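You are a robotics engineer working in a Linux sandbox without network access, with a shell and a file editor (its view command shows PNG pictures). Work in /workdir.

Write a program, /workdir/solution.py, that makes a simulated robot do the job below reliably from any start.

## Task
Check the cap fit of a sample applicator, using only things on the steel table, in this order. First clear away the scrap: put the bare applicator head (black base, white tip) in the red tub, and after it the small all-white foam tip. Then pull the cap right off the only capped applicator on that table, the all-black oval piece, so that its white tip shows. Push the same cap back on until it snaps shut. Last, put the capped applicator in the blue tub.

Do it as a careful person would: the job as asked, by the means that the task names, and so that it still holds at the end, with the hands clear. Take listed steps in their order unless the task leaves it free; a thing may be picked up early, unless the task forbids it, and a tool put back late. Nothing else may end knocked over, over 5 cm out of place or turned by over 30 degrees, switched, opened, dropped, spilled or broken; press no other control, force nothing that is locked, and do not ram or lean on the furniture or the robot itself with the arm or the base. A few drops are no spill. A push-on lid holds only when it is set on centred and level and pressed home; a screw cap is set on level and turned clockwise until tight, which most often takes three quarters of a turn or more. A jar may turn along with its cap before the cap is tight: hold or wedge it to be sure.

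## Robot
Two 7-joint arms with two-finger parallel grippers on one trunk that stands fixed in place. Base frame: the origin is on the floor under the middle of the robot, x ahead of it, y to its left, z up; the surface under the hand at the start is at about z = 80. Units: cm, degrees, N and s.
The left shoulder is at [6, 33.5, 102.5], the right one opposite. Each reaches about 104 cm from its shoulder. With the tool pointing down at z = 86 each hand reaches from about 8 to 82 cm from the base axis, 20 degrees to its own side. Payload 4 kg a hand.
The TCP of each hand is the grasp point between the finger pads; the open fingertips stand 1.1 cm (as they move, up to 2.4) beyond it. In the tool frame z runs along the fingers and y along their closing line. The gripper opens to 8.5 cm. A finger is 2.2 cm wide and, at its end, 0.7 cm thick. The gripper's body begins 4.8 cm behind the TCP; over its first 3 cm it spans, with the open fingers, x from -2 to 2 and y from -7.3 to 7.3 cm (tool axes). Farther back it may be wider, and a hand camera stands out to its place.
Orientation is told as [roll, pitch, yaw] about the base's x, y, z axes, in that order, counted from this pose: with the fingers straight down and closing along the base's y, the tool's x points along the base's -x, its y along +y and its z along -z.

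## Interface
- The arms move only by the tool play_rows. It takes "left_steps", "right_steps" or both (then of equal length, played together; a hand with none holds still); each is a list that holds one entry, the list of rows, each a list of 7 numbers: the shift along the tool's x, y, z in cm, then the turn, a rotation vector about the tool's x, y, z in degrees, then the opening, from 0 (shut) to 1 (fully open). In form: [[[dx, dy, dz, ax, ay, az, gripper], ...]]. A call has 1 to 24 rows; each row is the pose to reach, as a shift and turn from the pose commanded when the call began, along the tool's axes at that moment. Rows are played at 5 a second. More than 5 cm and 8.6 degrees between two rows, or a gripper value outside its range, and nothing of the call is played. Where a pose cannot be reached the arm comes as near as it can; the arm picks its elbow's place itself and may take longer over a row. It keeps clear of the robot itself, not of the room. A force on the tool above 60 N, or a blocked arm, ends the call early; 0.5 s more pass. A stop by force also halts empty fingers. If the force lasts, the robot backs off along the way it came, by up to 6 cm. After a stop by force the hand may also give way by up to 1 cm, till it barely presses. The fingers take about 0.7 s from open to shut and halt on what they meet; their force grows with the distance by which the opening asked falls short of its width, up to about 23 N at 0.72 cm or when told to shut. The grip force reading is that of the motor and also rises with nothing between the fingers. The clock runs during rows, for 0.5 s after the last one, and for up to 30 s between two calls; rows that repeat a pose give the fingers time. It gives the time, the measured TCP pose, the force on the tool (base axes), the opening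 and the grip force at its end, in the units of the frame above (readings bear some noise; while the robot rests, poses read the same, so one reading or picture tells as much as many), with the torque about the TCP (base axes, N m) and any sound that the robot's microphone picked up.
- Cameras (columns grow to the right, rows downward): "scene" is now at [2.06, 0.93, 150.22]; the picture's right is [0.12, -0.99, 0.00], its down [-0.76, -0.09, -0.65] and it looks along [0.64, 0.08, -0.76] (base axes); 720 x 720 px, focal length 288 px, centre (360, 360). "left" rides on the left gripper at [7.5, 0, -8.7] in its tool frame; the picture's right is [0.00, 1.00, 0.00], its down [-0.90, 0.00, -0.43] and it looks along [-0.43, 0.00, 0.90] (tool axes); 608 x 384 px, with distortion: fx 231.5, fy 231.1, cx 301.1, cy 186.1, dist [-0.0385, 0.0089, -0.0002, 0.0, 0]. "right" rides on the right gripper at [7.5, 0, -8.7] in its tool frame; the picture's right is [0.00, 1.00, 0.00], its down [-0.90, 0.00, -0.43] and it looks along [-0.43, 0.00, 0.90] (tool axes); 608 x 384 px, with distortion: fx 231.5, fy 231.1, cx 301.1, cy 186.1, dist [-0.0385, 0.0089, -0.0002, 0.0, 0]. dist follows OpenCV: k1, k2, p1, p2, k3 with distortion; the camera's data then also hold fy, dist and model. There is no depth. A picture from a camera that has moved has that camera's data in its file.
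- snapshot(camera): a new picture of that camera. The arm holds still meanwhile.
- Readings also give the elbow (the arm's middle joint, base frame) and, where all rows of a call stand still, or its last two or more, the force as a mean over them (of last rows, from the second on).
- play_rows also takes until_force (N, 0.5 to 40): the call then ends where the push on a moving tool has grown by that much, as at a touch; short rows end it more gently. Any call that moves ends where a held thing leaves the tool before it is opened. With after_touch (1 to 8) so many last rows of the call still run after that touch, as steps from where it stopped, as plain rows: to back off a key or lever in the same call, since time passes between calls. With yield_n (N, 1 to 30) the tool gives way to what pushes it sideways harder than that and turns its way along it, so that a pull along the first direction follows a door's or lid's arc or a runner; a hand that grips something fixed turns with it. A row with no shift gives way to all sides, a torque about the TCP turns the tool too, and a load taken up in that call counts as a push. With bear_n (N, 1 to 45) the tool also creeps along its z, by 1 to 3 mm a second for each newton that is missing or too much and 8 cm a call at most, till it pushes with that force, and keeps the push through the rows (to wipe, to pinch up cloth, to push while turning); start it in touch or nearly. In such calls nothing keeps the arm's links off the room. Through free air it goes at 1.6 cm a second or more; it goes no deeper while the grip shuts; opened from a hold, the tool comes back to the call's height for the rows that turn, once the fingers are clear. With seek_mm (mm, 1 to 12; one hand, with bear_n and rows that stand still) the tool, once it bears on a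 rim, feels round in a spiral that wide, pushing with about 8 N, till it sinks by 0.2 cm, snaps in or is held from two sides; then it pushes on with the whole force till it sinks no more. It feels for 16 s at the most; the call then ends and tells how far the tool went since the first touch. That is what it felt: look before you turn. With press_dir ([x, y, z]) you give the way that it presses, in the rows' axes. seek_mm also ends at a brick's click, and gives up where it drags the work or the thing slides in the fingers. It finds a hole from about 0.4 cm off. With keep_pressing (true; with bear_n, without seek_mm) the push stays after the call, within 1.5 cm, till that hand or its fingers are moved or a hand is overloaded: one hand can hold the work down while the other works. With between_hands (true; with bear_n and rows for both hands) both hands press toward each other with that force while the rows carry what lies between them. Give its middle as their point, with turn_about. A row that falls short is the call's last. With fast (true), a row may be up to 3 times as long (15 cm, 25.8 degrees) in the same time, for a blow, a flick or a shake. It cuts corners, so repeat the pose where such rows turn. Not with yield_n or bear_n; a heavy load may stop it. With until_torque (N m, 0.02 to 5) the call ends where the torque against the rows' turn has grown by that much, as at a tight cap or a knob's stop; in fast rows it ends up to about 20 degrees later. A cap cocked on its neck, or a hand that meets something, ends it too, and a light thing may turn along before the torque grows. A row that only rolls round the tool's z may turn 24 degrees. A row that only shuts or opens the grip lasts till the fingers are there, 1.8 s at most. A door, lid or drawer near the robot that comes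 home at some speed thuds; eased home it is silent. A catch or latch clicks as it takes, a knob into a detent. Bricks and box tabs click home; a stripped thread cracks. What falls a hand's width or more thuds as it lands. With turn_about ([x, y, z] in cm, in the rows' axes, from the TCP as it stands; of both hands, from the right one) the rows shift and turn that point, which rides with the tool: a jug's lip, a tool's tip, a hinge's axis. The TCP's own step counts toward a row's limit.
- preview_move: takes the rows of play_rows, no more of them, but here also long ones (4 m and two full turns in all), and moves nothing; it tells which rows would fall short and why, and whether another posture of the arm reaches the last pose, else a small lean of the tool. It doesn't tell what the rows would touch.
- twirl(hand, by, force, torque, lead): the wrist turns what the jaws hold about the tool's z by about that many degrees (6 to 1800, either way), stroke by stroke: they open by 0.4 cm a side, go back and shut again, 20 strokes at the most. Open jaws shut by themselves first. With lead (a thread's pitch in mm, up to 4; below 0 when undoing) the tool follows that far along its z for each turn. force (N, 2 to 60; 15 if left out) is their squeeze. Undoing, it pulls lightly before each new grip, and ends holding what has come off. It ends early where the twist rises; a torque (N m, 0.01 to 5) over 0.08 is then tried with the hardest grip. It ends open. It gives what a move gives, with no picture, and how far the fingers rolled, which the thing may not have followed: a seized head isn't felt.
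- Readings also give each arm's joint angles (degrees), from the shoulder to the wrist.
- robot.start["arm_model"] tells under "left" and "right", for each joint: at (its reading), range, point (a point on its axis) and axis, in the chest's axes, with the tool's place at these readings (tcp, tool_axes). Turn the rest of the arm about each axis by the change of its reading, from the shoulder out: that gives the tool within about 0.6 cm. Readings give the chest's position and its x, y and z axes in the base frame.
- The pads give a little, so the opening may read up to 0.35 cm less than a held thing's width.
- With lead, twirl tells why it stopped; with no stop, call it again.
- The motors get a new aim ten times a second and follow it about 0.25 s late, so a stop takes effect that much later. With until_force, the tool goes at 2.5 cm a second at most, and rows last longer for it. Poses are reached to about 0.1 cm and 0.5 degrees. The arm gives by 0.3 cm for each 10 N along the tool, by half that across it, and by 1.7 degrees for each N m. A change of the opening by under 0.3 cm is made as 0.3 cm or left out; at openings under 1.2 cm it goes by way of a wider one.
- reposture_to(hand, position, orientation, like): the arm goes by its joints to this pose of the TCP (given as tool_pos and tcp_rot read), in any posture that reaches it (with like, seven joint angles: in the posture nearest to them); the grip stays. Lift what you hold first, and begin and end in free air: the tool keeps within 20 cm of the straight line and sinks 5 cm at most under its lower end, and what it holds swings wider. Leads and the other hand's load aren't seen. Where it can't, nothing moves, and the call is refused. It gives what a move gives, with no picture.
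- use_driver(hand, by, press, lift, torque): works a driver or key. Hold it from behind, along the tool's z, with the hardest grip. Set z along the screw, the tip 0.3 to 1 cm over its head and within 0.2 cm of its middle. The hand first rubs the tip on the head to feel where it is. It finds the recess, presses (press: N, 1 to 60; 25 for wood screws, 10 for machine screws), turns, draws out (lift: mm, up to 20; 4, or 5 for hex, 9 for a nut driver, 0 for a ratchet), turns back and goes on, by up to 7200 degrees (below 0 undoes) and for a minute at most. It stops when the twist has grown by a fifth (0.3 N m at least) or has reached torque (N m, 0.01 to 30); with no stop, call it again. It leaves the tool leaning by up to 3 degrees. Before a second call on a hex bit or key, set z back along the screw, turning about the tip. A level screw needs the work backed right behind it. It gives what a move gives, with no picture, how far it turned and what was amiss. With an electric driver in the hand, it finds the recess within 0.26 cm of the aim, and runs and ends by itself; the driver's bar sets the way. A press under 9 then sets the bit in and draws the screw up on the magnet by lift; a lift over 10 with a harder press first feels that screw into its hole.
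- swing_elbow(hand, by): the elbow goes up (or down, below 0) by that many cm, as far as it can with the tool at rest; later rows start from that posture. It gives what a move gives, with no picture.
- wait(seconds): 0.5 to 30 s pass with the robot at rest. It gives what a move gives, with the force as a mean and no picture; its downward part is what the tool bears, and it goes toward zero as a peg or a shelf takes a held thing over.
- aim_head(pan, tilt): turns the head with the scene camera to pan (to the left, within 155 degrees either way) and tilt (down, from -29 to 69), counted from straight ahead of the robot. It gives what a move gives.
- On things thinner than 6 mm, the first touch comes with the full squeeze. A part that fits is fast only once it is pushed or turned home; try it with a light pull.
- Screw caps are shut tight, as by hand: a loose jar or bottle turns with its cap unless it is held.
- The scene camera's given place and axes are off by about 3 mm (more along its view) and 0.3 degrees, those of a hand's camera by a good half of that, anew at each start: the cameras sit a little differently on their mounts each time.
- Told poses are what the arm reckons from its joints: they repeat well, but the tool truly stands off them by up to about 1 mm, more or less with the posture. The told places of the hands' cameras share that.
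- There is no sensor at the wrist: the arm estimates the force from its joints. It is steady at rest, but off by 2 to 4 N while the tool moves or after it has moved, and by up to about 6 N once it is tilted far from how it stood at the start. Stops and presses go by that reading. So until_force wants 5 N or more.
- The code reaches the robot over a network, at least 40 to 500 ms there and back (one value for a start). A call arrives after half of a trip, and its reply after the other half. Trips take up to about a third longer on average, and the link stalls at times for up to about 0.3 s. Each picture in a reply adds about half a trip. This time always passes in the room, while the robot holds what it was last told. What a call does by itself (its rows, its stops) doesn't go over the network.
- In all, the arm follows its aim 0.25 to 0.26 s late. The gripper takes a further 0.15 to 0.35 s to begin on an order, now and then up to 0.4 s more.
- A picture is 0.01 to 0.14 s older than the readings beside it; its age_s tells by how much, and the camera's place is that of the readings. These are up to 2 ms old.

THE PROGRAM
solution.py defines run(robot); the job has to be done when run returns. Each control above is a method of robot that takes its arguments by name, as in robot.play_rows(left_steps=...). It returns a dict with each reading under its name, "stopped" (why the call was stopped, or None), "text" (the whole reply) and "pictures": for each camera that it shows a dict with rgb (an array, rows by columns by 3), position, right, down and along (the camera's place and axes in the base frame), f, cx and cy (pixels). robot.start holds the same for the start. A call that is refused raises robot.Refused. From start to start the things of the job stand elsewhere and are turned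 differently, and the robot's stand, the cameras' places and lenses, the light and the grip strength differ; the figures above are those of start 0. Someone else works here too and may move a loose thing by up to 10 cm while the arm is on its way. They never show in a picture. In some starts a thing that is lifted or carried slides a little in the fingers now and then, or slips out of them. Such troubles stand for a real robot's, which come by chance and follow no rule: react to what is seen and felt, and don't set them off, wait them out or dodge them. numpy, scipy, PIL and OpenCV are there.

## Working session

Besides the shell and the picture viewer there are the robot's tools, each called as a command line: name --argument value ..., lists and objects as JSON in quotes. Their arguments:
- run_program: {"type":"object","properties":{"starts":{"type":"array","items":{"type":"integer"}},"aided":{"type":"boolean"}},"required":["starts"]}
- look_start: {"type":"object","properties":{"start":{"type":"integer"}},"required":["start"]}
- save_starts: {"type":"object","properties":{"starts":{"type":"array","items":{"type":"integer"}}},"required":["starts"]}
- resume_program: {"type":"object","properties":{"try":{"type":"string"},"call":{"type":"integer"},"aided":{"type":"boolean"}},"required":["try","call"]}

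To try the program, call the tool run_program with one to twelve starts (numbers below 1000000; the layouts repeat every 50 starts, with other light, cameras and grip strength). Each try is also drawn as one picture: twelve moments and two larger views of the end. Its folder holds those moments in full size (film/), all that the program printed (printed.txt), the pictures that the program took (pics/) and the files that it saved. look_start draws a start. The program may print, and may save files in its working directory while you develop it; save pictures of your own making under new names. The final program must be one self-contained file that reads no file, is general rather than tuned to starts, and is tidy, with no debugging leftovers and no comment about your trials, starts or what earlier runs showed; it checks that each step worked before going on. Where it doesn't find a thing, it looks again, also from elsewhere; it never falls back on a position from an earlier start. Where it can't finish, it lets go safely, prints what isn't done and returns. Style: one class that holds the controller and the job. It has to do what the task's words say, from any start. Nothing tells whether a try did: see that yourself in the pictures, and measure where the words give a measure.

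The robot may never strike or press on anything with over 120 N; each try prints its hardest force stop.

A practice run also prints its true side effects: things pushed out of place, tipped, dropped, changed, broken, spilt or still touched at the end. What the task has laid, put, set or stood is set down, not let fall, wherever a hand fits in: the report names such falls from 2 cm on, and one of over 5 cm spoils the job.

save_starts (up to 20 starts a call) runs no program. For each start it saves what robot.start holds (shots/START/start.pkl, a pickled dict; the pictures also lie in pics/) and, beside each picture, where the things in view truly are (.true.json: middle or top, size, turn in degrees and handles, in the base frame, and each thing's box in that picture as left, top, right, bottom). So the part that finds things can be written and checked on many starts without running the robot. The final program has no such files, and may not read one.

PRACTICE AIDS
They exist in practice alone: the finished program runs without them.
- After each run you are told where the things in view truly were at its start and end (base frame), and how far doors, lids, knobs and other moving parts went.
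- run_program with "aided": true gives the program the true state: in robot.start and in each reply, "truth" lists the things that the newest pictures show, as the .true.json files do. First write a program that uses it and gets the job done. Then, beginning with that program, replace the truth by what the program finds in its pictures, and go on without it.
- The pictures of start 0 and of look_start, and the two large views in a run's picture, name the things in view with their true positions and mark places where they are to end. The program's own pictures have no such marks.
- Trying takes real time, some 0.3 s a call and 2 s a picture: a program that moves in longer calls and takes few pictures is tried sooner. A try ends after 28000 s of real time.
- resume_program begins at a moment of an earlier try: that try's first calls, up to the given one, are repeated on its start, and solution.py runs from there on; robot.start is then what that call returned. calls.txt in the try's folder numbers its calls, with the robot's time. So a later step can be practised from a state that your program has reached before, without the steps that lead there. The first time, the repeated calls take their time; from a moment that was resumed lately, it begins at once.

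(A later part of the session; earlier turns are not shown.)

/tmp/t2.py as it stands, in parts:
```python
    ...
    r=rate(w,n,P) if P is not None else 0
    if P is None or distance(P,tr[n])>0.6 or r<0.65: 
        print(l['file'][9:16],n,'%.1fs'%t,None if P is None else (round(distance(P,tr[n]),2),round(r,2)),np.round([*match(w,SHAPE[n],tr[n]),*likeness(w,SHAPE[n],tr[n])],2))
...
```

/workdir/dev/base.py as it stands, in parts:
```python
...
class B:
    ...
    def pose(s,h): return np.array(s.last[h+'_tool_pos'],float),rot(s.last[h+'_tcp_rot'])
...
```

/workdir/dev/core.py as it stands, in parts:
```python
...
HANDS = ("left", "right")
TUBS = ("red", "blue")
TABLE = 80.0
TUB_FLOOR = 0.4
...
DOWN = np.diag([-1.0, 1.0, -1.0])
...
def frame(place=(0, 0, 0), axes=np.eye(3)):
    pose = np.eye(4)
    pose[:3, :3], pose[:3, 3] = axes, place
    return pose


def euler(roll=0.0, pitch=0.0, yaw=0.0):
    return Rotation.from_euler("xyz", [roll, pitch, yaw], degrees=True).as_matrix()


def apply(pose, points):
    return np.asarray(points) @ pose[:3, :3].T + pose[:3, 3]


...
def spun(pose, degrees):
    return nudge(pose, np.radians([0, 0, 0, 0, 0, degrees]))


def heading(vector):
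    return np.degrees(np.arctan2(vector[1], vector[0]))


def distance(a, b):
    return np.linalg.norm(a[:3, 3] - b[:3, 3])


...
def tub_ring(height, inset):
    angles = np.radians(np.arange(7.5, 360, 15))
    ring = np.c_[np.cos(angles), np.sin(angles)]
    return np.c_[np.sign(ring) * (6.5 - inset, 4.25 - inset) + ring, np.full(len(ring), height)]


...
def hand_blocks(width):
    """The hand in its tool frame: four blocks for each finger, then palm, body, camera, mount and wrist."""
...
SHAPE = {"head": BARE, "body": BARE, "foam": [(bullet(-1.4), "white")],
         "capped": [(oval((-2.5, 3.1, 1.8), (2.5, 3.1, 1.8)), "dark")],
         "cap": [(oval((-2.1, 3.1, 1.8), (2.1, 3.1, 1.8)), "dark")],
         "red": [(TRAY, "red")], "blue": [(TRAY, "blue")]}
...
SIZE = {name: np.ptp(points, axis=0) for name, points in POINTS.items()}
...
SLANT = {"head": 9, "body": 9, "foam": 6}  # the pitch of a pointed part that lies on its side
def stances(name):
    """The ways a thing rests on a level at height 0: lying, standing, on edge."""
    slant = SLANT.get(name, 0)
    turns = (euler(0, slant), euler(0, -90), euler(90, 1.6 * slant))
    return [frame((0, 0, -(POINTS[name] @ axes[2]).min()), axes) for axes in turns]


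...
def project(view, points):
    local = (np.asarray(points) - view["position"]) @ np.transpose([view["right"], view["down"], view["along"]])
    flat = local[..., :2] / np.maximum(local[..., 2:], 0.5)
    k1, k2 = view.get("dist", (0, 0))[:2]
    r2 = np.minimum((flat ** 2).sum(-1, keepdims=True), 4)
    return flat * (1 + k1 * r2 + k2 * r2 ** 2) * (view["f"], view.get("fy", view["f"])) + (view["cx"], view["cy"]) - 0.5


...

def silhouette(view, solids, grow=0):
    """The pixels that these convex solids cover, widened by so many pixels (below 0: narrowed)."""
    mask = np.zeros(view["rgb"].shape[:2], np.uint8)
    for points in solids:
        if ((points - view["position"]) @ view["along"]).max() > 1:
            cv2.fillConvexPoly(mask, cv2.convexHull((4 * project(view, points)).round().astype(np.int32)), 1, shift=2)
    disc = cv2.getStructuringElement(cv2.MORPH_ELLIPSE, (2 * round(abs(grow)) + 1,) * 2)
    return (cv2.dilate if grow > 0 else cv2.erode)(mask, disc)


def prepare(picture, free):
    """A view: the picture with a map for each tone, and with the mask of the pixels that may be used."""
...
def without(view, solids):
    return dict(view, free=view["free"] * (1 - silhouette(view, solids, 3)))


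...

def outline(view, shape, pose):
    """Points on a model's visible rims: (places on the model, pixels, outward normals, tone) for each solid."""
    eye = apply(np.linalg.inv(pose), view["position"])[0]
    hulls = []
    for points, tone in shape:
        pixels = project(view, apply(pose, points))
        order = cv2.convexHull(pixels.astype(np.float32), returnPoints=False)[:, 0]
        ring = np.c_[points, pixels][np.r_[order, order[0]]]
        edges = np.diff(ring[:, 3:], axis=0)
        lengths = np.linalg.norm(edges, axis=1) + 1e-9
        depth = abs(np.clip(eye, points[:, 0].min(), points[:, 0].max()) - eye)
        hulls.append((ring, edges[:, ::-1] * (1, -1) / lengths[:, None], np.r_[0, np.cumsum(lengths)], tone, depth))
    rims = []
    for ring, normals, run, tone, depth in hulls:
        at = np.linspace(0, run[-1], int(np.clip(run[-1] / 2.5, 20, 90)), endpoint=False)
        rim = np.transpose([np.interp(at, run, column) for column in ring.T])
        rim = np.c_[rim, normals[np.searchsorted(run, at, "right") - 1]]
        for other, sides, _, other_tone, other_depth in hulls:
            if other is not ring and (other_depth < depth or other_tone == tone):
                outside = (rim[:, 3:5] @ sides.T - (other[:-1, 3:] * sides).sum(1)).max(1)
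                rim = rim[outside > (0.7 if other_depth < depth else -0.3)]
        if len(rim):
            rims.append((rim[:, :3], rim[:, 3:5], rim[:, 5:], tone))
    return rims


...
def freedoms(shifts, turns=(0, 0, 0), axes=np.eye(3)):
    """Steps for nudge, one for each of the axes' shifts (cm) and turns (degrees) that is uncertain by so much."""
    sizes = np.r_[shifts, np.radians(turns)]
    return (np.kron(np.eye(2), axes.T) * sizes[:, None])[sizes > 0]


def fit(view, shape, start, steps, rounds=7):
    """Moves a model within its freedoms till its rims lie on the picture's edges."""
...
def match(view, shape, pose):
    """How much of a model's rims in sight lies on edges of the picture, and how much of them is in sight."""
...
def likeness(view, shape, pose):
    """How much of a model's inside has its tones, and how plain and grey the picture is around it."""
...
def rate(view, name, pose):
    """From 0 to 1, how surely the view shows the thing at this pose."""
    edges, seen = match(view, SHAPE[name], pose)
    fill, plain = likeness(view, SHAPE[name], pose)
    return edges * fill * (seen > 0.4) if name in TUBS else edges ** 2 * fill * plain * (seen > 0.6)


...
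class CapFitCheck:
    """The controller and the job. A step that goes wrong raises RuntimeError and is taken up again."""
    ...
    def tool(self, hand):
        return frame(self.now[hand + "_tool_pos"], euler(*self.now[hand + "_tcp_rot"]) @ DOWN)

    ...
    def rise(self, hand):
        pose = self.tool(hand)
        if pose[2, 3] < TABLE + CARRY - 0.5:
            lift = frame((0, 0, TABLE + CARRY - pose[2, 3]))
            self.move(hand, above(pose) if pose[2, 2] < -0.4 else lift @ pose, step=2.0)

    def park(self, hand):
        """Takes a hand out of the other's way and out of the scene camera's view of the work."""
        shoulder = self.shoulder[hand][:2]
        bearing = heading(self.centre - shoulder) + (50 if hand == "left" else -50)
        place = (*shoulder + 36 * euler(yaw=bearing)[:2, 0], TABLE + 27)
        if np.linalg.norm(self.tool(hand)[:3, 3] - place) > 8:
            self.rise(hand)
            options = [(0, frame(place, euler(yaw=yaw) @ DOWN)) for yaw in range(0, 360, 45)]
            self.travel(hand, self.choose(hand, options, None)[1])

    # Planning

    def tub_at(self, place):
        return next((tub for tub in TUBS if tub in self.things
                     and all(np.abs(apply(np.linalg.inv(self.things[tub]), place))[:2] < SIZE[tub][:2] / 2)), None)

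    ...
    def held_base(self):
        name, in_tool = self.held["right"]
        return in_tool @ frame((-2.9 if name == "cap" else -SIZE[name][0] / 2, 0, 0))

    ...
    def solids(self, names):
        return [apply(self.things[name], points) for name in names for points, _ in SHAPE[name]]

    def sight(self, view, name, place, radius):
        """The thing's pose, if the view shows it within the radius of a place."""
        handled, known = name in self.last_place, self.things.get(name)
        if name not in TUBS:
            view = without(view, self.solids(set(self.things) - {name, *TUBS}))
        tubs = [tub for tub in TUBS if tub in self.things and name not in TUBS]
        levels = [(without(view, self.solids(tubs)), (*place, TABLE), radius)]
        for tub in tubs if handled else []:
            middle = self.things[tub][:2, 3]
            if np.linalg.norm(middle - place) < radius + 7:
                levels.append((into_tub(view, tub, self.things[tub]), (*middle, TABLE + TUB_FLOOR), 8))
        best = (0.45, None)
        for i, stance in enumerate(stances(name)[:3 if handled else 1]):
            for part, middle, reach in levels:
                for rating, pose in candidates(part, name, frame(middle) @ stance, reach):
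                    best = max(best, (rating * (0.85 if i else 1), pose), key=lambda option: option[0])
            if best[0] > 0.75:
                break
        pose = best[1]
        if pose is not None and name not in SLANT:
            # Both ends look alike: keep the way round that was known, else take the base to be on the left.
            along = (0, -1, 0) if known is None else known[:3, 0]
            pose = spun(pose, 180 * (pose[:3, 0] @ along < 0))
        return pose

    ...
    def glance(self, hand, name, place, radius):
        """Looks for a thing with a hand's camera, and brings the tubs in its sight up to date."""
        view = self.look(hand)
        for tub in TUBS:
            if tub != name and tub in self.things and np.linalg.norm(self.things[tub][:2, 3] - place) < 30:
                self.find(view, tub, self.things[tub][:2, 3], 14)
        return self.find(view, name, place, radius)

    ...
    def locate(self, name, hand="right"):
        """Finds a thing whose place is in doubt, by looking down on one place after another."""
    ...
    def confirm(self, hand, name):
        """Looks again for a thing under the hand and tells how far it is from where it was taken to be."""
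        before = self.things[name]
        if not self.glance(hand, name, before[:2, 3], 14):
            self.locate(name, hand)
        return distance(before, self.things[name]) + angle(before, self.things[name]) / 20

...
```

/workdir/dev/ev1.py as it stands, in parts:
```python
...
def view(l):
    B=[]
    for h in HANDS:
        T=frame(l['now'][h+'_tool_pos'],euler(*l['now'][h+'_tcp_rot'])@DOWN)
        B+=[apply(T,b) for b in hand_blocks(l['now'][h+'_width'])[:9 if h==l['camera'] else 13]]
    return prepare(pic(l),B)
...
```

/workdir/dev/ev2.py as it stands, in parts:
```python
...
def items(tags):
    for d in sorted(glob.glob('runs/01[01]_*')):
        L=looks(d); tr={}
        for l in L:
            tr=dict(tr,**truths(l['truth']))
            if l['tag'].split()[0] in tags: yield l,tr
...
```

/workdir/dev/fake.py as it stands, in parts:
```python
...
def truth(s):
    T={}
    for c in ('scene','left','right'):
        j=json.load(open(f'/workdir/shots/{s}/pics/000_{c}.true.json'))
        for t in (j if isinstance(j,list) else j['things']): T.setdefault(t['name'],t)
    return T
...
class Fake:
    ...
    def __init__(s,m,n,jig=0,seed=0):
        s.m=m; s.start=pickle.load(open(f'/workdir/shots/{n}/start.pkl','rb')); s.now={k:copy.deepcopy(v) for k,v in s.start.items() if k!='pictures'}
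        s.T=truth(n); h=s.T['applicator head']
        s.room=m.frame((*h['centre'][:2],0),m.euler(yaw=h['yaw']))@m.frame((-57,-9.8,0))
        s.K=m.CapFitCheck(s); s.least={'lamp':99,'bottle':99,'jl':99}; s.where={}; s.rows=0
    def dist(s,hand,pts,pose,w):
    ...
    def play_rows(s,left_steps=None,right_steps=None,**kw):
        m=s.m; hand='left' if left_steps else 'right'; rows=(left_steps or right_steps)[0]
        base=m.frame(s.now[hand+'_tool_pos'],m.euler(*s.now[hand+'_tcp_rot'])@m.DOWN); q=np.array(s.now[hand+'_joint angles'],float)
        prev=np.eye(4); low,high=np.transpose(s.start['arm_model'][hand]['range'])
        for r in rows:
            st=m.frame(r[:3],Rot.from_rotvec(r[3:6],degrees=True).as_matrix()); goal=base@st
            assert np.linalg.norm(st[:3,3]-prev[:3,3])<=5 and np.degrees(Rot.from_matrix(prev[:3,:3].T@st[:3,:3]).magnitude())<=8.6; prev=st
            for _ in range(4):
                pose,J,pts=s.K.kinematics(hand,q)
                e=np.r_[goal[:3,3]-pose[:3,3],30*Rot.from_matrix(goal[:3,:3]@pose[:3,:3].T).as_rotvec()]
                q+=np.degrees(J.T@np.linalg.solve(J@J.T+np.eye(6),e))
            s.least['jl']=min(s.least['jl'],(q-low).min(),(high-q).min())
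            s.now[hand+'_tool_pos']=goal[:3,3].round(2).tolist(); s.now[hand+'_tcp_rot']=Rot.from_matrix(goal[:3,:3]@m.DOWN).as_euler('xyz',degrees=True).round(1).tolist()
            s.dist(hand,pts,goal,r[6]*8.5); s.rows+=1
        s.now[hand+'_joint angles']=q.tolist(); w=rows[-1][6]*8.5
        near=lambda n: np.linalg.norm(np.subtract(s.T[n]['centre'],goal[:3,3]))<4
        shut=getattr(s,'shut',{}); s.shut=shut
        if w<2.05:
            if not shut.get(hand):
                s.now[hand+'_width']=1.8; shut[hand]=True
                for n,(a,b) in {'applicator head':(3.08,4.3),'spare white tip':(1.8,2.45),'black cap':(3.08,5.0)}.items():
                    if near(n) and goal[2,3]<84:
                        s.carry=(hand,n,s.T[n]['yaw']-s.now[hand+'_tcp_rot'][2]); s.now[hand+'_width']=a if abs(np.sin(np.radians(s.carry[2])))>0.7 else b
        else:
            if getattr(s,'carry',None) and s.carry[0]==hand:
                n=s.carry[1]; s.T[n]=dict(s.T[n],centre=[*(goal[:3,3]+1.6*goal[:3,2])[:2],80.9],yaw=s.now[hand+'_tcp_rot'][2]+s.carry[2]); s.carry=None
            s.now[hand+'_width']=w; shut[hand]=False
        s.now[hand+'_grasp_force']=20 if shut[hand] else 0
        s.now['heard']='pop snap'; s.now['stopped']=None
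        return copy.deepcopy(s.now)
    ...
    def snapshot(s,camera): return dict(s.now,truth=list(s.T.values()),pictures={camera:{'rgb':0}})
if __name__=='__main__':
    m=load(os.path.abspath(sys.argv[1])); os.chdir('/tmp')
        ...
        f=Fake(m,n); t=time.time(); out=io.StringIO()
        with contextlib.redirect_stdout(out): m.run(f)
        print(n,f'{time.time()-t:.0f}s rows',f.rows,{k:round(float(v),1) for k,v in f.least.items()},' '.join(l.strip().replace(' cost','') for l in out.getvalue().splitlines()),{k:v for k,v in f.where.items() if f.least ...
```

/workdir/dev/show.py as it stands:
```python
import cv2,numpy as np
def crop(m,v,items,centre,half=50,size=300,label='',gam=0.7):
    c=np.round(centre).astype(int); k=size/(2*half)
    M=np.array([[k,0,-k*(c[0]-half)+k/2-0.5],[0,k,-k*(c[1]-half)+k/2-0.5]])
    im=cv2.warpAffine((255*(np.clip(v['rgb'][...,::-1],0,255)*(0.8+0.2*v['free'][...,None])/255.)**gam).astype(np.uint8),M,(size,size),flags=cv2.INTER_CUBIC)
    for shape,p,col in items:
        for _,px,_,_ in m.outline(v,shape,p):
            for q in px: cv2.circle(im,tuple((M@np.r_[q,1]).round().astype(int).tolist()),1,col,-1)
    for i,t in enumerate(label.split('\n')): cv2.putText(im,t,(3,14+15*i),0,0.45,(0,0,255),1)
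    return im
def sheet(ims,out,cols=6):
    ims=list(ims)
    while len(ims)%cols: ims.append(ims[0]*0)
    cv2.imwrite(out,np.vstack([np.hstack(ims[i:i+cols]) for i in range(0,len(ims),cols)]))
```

View /workdir/view/a.png

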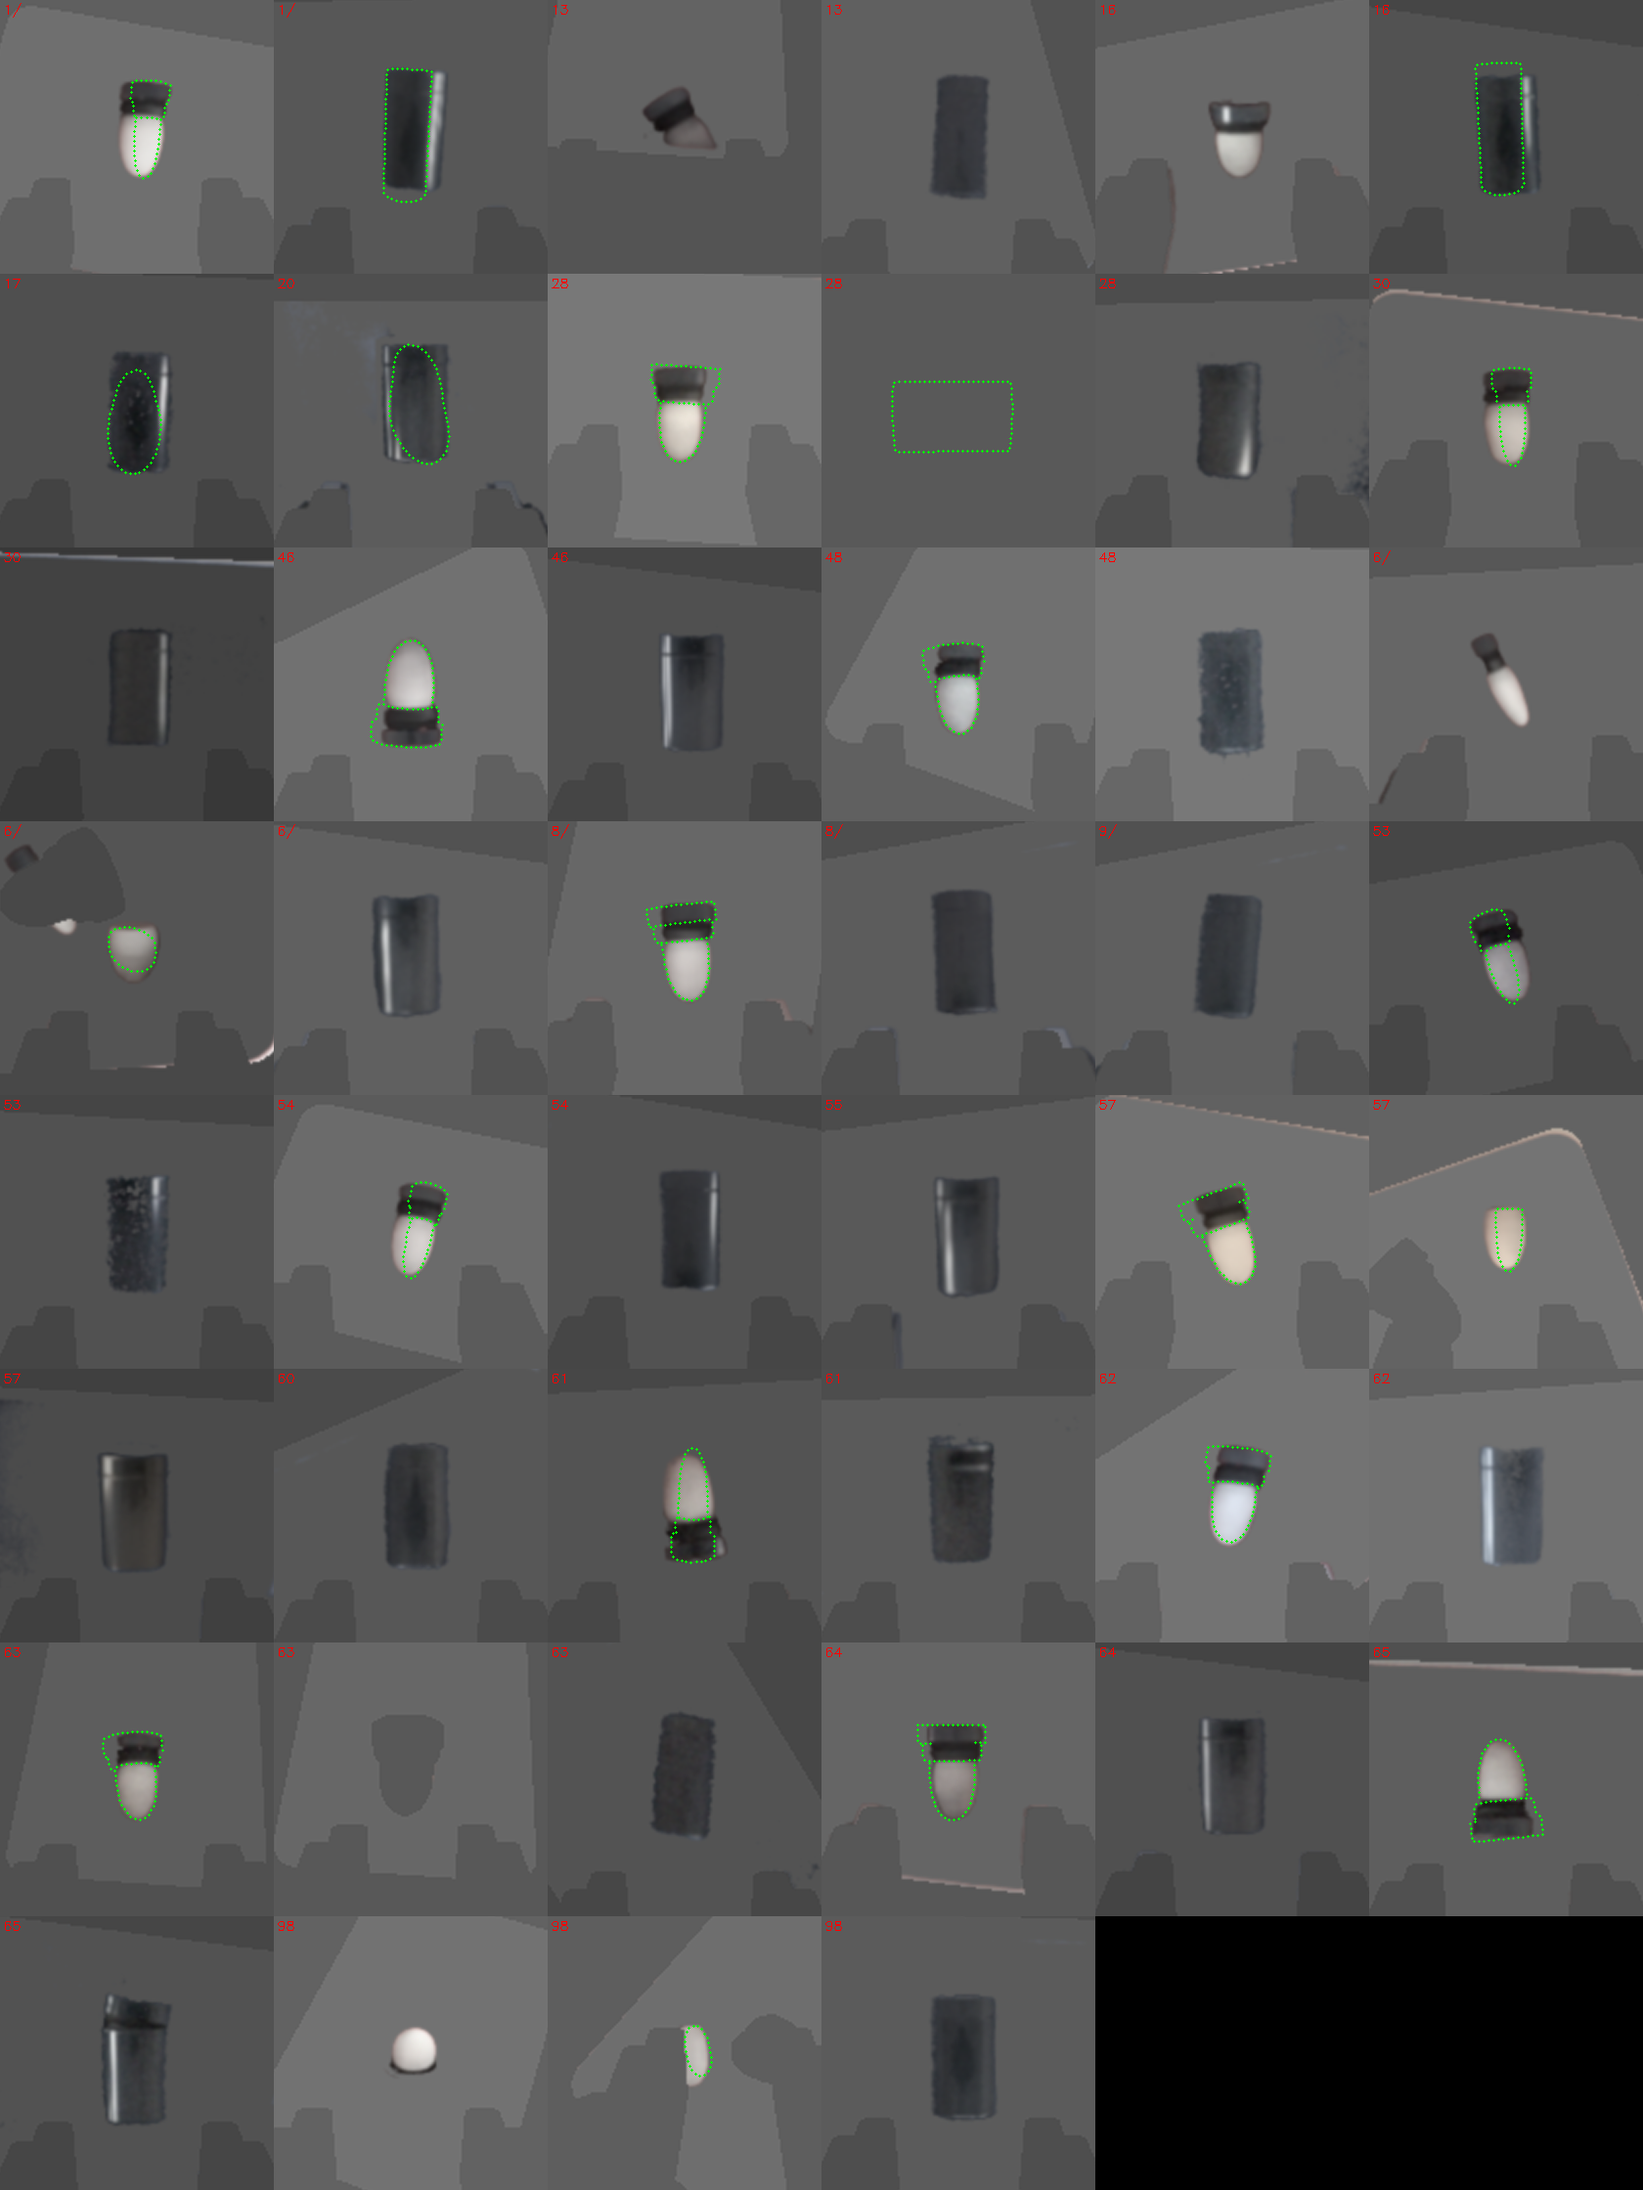

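```bash
cd /workdir && cat > /tmp/t3.py <<'E'
import sys; sys.path.insert(0,'dev')
from ev2 import items, pic, truths, time
import core; from core import *
import show
def mk(lo,hi):
  def into_tub(view, tub, pose):
    free = view["free"] * silhouette(view, [apply(pose, tub_ring(2.5, 0.2))])
    low = view["rgb"].min(2)
    colour = view["rgb"][..., 0 if tub == "red" else 2] - low
    usual = cv2.blur(colour * free, (61, 61)) / (cv2.blur(free, (61, 61)) + 1e-3) + 1
    size = int(0.55 * view["f"] / np.linalg.norm(pose[:3, 3] - view["position"])) | 1
    white = cv2.morphologyEx(np.clip(2 * low / (np.median(low[free > 0]) + 10) - 3, 0, 1), cv2.MORPH_OPEN, cv2.getStructuringElement(cv2.MORPH_ELLIPSE,(size,size)))
    shade = np.where(free, np.maximum(20 + 80 * np.clip((colour / usual - lo) / (hi-lo), 0, 1), 200 * white), 100)
    return prepare(dict(view, rgb=np.dstack([shade] * 3)), free)
  return into_tub
D=[]
for l,tr in items(['done']):
    n=l['tag'].split()[1]; tub='blue' if n=='capped' else 'red'
    C=CapFitCheck.__new__(CapFitCheck); C.now=l['now']; p=pic(l)
    blocks=[apply(C.tool(h),b) for h in HANDS for b in hand_blocks(C.now[h+'_width'])[:9 if h==l['camera'] else None]]
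    v=prepare(p,1-silhouette(p,blocks,2)); C.things={k:tr[k] for k in ('red','blue')+(('head',) if n=='foam' else ())}; C.last_place={n:0}
    if C.tub_at(tr[n][:3,3]): D.append((l,tr,n,tub,C,v))
for lo,hi in eval(sys.argv[1]):
    f=mk(lo,hi); R={}; ims=[]
    for l,tr,n,tub,C,v in D:
        w=f(without(v,C.solids(set(C.things)-set(TUBS))),tub,tr[tub]); P=fit(w,SHAPE[n],tr[n],freedoms((.4,.4,0),(0,0,12)))
        r=rate(w,n,P); R.setdefault(n,[]).append(r)
        if r<0.6: ims.append(show.crop(core,w,[(SHAPE[n],P,(0,255,0))],project(v,tr[n][:3,3]),60,200,l['file'][14:16]+str(np.round([*match(w,SHAPE[n],P),*likeness(w,SHAPE[n],P)],1)),0.7))
    print(lo,hi,{n:(np.sort(r)[:6].round(2).tolist(),round(float(np.median(r)),2)) for n,r in R.items()})
show.sheet(ims[:24],'view/a.png',8)
E
export OMP_NUM_THREADS=1; time python3 /tmp/t3.py "[(0.2,0.5),(0.5,0.9),(0.4,0.8),(0.2,0.9),(0.3,0.7)]"
```

```text
0.2 0.5 {'head': ([0.0, 0.22, 0.67, 0.68, 0.7, 0.7], 0.77), 'foam': ([0.0, 0.0, 0.79, 0.91, 0.95, 0.98], 1.0), 'capped': ([0.09, 0.15, 0.16, 0.17, 0.19, 0.2], 0.28)}
0.5 0.9 {'head': ([0.0, 0.09, 0.62, 0.67, 0.68, 0.71], 0.88), 'foam': ([0.0, 0.0, 0.43, 0.8, 0.84, 0.84], 0.95), 'capped': ([0.26, 0.28, 0.39, 0.46, 0.51, 0.55], 0.64)}
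0.4 0.8 {'head': ([0.0, 0.14, 0.7, 0.78, 0.8, 0.87], 0.94), 'foam': ([0.0, 0.0, 0.52, 0.93, 0.93, 0.94], 0.97), 'capped': ([0.27, 0.33, 0.36, 0.37, 0.39, 0.39], 0.49)}
0.2 0.9 {'head': ([0.0, 0.19, 0.77, 0.82, 0.86, 0.88], 0.94), 'foam': ([0.0, 0.0, 0.65, 0.93, 0.94, 0.94], 0.96), 'capped': ([0.32, 0.35, 0.35, 0.36, 0.37, 0.38], 0.5)}
0.3 0.7 {'head': ([0.0, 0.19, 0.76, 0.8, 0.82, 0.85], 0.93), 'foam': ([0.0, 0.0, 0.74, 0.95, 0.96, 0.96], 0.98), 'capped': ([0.25, 0.25, 0.29, 0.33, 0.33, 0.36], 0.4)}
real	0m27.921s
user	0m27.031s
sys	0m0.844s
```

View /workdir/view/a.png

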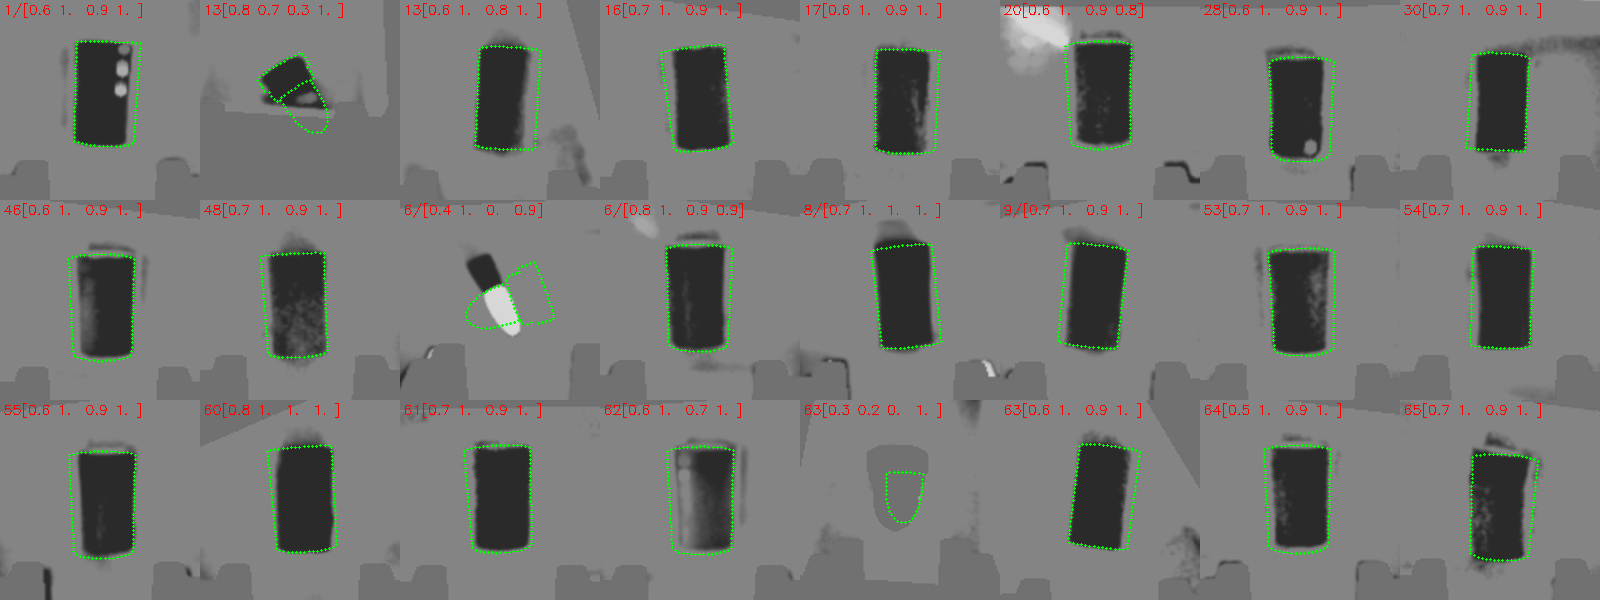

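```bash
cd /workdir && python3 - <<'E'
s=open('dev/core.py').read()
a=s.index('def into_tub'); b=s.index('def outline')
s=s[:a]+'''def into_tub(view, tub, pose):
    """The view through a tub's opening, redrawn: the tub's colour as grey, and what lacks it as black or white."""
    free = view["free"] * silhouette(view, [apply(pose, tub_ring(2.5, 0.2))])
    scale = view["f"] / np.linalg.norm(pose[:3, 3] - view["position"])
    low, main = view["rgb"].min(2), view["rgb"][..., 0 if tub == "red" else 2]
    usual_low, usual_main = (cv2.blur(c * free, (61, 61)) / (cv2.blur(free, (61, 61)) + 1e-3) for c in (low, main))
    coloured = np.clip((main - low) / (np.abs(usual_main - usual_low) + 1) / 0.45 - 0.6, 0, 1)
    white = np.clip(low / (usual_main + 1) / 0.2 - 3.2, 0, 1)
    # Glossy black mirrors the tub at its edges and has narrow highlights.
    coloured = cv2.erode(np.maximum(coloured, 1 - free), disc(0.13 * scale))
    white = cv2.morphologyEx(white * free, cv2.MORPH_OPEN, disc(0.3 * scale))
    shade = np.maximum(20 + 80 * coloured, 200 * cv2.dilate(white, disc(0.07 * scale)))
    return prepare(dict(view, rgb=np.dstack([cv2.GaussianBlur(shade, (0, 0), 1.0)] * 3)), free)


'''+s[b:]
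s=s.replace('''    disc = cv2.getStructuringElement(cv2.MORPH_ELLIPSE, (2 * round(abs(grow)) + 1,) * 2)
    return (cv2.dilate if grow > 0 else cv2.erode)(mask, disc)''','''    return (cv2.dilate if grow > 0 else cv2.erode)(mask, disc(abs(grow)))''')
s=s.replace('''def silhouette(''','''def disc(radius):
    return cv2.getStructuringElement(cv2.MORPH_ELLIPSE, (2 * round(radius) + 1,) * 2)


def silhouette(''')
open('dev/core.py','w').write(s)
E
sed -i 's/distance(P,tr\[n\])>0.6 or r<0.65/distance(P,tr[n])>0.6 or r<0.6/; s/70,280,/60,200,/; s/show.sheet(ims,.view\/a.png.,6)/show.sheet(ims[:16],"view\/a.png",8)/' /tmp/t2.py; export OMP_NUM_THREADS=1; time python3 /tmp/t2.py | sed 's/np.float..//g'
```

```text
start20 capped 0.5s None [0.83 1.   0.82 0.46]
start28 capped 0.1s ((0.36), (0.0)) [0. 0. 0. 0.]
start28 capped 0.6s ((0.53), (0.59)) [0.66 1.   0.65 0.98]
start30 capped 0.5s None [0.59 1.   0.39 0.92]
start6/ capped 0.5s ((0.18), (0.54)) [0.92 1.   0.63 0.88]
start63 foam 0.9s None [0.33 0.1  0.   1.  ]
start64 capped 0.5s None [0.83 1.   0.44 0.97]
start98 foam 0.6s ((0.85), (0.97)) [0.88 0.51 1.   0.99]
start98 capped 0.5s ((0.33), (0.59)) [0.84 1.   0.96 0.98]
real	0m32.635s
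user	0m32.496s
sys	0m0.136s
```

View /workdir/view/a.png

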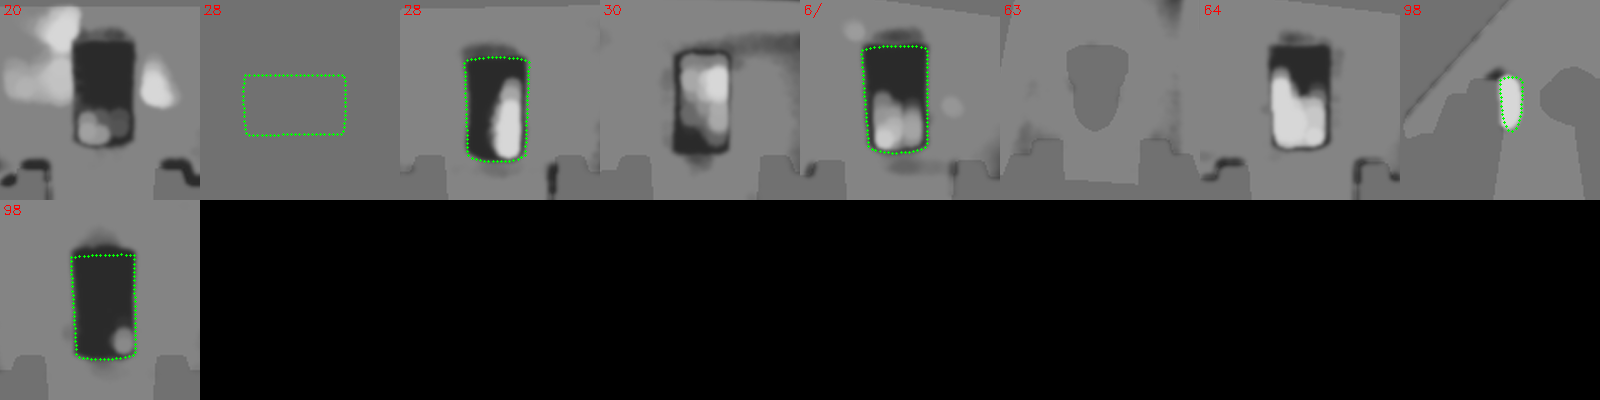

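```bash
cd /workdir && python3 - <<'E'
s=open('dev/core.py').read()
s=s.replace('def into_tub(view, tub, pose):','def into_tub(view, tub, pose, with_white):')
s=s.replace('white = np.clip(low / (usual_main + 1) / 0.2 - 3.2, 0, 1)','white = np.clip(low / (usual_main + 1) / 0.2 - 3.2, 0, 1) * with_white')
s=s.replace('''levels.append((into_tub(view, tub, self.things[tub]), (*middle, TABLE + TUB_FLOOR), 8))''','''inside = into_tub(view, tub, self.things[tub], name in SLANT)
                levels.append((inside, (*middle, TABLE + TUB_FLOOR), 8))''')
s=s.replace('''        self.rise(hand)
        self.confirm(hand, name)
        if self.tub_at''','''        self.rise(hand)
        # A part that was let go in a tub right on another one shows no outline of its own.
        heaped = tub and sum(distance(pose, self.things[name]) < 3 for n, pose in self.things.items() if n != tub) > 1
        if not self.glance(hand, name, self.things[name][:2, 3], 14) and not heaped:
            self.locate(name, hand)
        if self.tub_at''')
open('dev/core.py','w').write(s)
E
cat > dev/tail.py <<'E'


# ---- practice logging ----
import pickle, inspect, time
NAMES = {"applicator head": "head", "spare white tip": "foam", "black cap": "cap", "capped applicator": "body", "reject tub": "red", "sample tub": "blue"}
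Core = CapFitCheck
def r1(a, n=1): return np.round(np.asarray(a, float), n).tolist()
class CapFitCheck(Core):
    def __init__(self, robot):
        self.pics, self.truth, self.lasttruth, self.count = [], {}, {}, 0
        super().__init__(robot)
    def say(self, *a, loud=False):
        t = " ".join(map(str, a))
        with open("trace.txt", "a") as f: f.write(t + "\n")
        if loud: print(self.now["clock"], t)
    def stack(self):
        names = [f.function for f in inspect.stack(0)[2:]]
        return ">".join(n for n in reversed(names[:names.index("attempt")] if "attempt" in names else []) if n not in ("<lambda>", "play", "move", "note", "look", "check_cap", "deliver"))
    def note(self, reply):
        self.count += 1
        for t in reply.get("truth", []):
            n = NAMES.get(t["name"])
            if n:
                self.truth[n] = frame(t["centre"], euler(yaw=t["yaw"]) if n in TUBS else euler(0, t["tilt"] - 90, t["yaw"] - 90))
                if n == "cap": self.truth["capped"] = self.truth[n] @ frame((-0.4, 0, 0))
                old, self.lasttruth[n] = self.lasttruth.get(n), (t["centre"], min(np.linalg.norm(np.subtract(t["centre"], reply[h + "_tool_pos"])) for h in HANDS) < 6)
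                if old and not old[1] and (not self.lasttruth[n][1] or n in TUBS) and np.linalg.norm(np.subtract(old[0], t["centre"])) > 0.7:
                    self.say("SHIFT", n, old[0], "->", t["centre"], t["yaw"], t["tilt"], self.stack(), loud=True)
        if not reply.get("pictures"):
            h = max(HANDS, key=lambda h: np.abs(np.subtract(reply[h + "_tool_pos"], self.now[h + "_tool_pos"])).sum() + abs(reply[h + "_width"] - self.now[h + "_width"]))
            rel = ""
            for k, (n, _) in self.held.items():
                if n in self.truth: rel += f" {n}@{k[0]}{r1(apply(np.linalg.inv(frame(reply[k + '_tool_pos'], euler(*reply[k + '_tcp_rot']) @ DOWN)), self.truth[n][:3, 3]))}"
            if len(self.held) == 2 and "cap" in self.truth and "body" in self.truth: rel += f" gap{distance(self.truth['cap'], self.truth['body']) - 0.7:.1f}"
            self.say(self.count, reply["clock"], self.stack(), h[0], r1(reply[h + "_tool_pos"]), r1(reply[h + "_tcp_rot"], 0), "w", reply[h + "_width"], "g", reply[h + "_grasp_force"], "F", r1(np.linalg.norm(reply[h + "_contact_force"])), rel, reply.get("heard") or "", (reply["stopped"] or "")[:70])
        return super().note(reply)
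    def look(self, camera):
        view = super().look(camera)
        pic = {k: v for k, v in view.items() if not (isinstance(v, np.ndarray) and v.ndim > 1)}
        self.pics.append((self.stack(), camera, pic, {k: v for k, v in self.now.items() if k not in ("pictures", "truth")}, self.now.get("truth"), dict(self.things), dict(self.held), self.count))
        self.say(self.count, "  look", camera, self.stack())
        return view
    def sight(self, view, name, place, radius):
        global BEST
        BEST = []
        pose = super().sight(view, name, place, radius)
        err = None if pose is None or name not in self.truth else distance(pose, self.truth[name])
        bad = err is not None and err > (2.2 if self.pics[-1][1] == "scene" else 0.7) or pose is None and name not in TUBS
        self.say("     sight", name, None if pose is None else (r1(pose[:3, 3]), round(heading(pose[:3, 0])), "up", r1(pose[2, :3])), "ratings", r1(sorted(BEST)[::-1][:3], 2), "err", err and r1(err, 2), "#%d" % self.count, loud=bad)
        return pose
    def measure(self, view, hand, hidden=()):
        name, before = self.held[hand]
        pose = super().measure(view, hand, hidden)
        rel = np.linalg.inv(before) @ self.held[hand][1]
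        self.say("     measure", name, r1(rel[:3, 3], 2), "yaw", r1(heading(rel[:3, 0])), "match", r1(match(without(view, hidden), SHAPE[name], pose), 2), "err", r1(apply(np.linalg.inv(pose), self.truth[name][:3, 3]), 2) if name in self.truth else "", loud=np.linalg.norm(rel[:3, 3]) > 0.45)
        return pose
    def gap(self):
        g = super().gap(); self.say("     gap", r1(g, 2)); return g
    def attempt(self, step, tries=5):
        def logged():
            try: return step()
            except (RuntimeError, self.robot.Refused) as e:
                self.say("TROUBLE", e, "#%d" % self.count, loud=True); raise
        return super().attempt(logged, tries)
    def run(self):
        try: super().run()
        finally:
            pickle.dump(self.pics, open("log.pkl", "wb"))
            print("calls", self.count, "pics", len(self.pics), "cpu", round(time.process_time()), "apart", self.apart, "seam", SEAMS)
BEST, SEAMS, rate0, seam0 = [], [], rate, seam
def rate(view, name, pose):
    BEST.append(rate0(view, name, pose)); return BEST[-1]
def seam(view, pose):
    SEAMS.append(round(float(seam0(view, pose)), 2)); return SEAMS[-1]
E
cat > dev/mk.sh <<'E'
cd /workdir; cat dev/core.py dev/tail.py $@ > solution.py; python3 -c "import ast;ast.parse(open('solution.py').read())"
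E
python3 - <<'E'
s=open('/workdir/dev/fake.py').read()
a=s.index("        near=lambda n:"); b=s.index("if __name__")
s=s[:a]+'''        C=s.C; s.now['heard']=''
        if w<2.05:
            if s.now[hand+'_grasp_force']<1:
                s.now[hand+'_grasp_force']=20; s.now[hand+'_width']=1.8
                for n,p in C.things.items():
                    if n not in m.TUBS and m.distance(p,goal)<4: s.now[hand+'_width']=m.SIZE[n][np.abs(goal[:3,1]@p[:3,:3]).argmax()]-0.2*(n=='foam')
        else: s.now[hand+'_width']=w; s.now[hand+'_grasp_force']=0
        if len(C.held)==2 and C.held['right'][0]=='cap': s.now['heard']='snap' if C.gap()<0.1 else 'pop'
        s.now['stopped']=None
        return copy.deepcopy(s.now)
    def aim_head(s,**k): return copy.deepcopy(s.now)
def stub(m,f):
    N={"head":"applicator head","foam":"spare white tip","capped":"capped applicator","red":"reject tub","blue":"sample tub"}
    class C(m.CapFitCheck):
        def look(s,camera): return None
        def sight(s,view,name,place,radius):
            if name in s.last_place:
                p=s.things[name]; return m.spun(m.frame((*p[:2,3],80.2))@m.stances(name)[0],m.heading(p[:3,0]))
            t=f.T[N[name]]
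            return m.spun(m.frame((*t['centre'][:2],80))@m.stances(name)[0],t['yaw']-90*(name not in m.TUBS))
        def measure(s,view,hand,hidden=()): return s.tool(hand)@s.held[hand][1]
        def inside(s,hand,tub): return True
        def work_poses(s,sides):
            r=super().work_poses(sides); b=r[0]@s.held_base(); print('work',(b[:3,3]-(0,0,80)).round().tolist(),round(m.heading(b[:3,0])),r[2]); return r
        def choose(s,hand,options,height=m.CARRY):
            r=super().choose(hand,options,height)
            if height and r[0]>12: print(hand[0],round(r[0]))
            return r
        def attempt(s,step,tries=5):
            def logged():
                try: return step()
                except RuntimeError as e: print('TROUBLE',e); raise
            return super().attempt(logged,2)
    m.fit=lambda view,shape,start,*a,**k:start; m.rate=lambda *a:1; m.seam=lambda *a:1
    f.C=C(f); return f.C
'''+s[b:].replace("m.run(f)","stub(m,f).run()")
s=s.replace("s.K=m.CapFitCheck(s);","s.K=m.CapFitCheck(s); s.C=None;")
open('/workdir/dev/fake.py','w').write(s)
E
export OMP_NUM_THREADS=1; time python3 dev/fake.py dev/core.py "[0,6,21]"
```

```text
0 10s rows 327 {'lamp': 1.4, 'bottle': 6.4, 'jl': 4.8} r 17 r 17 r 18 r 18 work [61.0, -2.0, 8.0] -45 1 {'lamp': ('left', [47.0, 25.0, 99.0], [44.6, 12.9, 136.9])}
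6 15s rows 287 {'lamp': 3.6, 'bottle': 7.7, 'jl': 12.4} r 14 r 14 work [46.0, -42.0, 8.0] -60 -1 {'lamp': ('right', [75.0, -45.0, 89.0], [0.0, 20.0, -135.0])}
21 14s rows 370 {'lamp': 1.9, 'bottle': 5.2, 'jl': 5.4} r 14 r 14 work [59.0, -10.0, 8.0] -45 1 {'lamp': ('left', [46.0, 19.0, 99.0], [44.6, 12.9, 136.9])}
real	0m39.581s
user	0m39.444s
sys	0m0.128s
```

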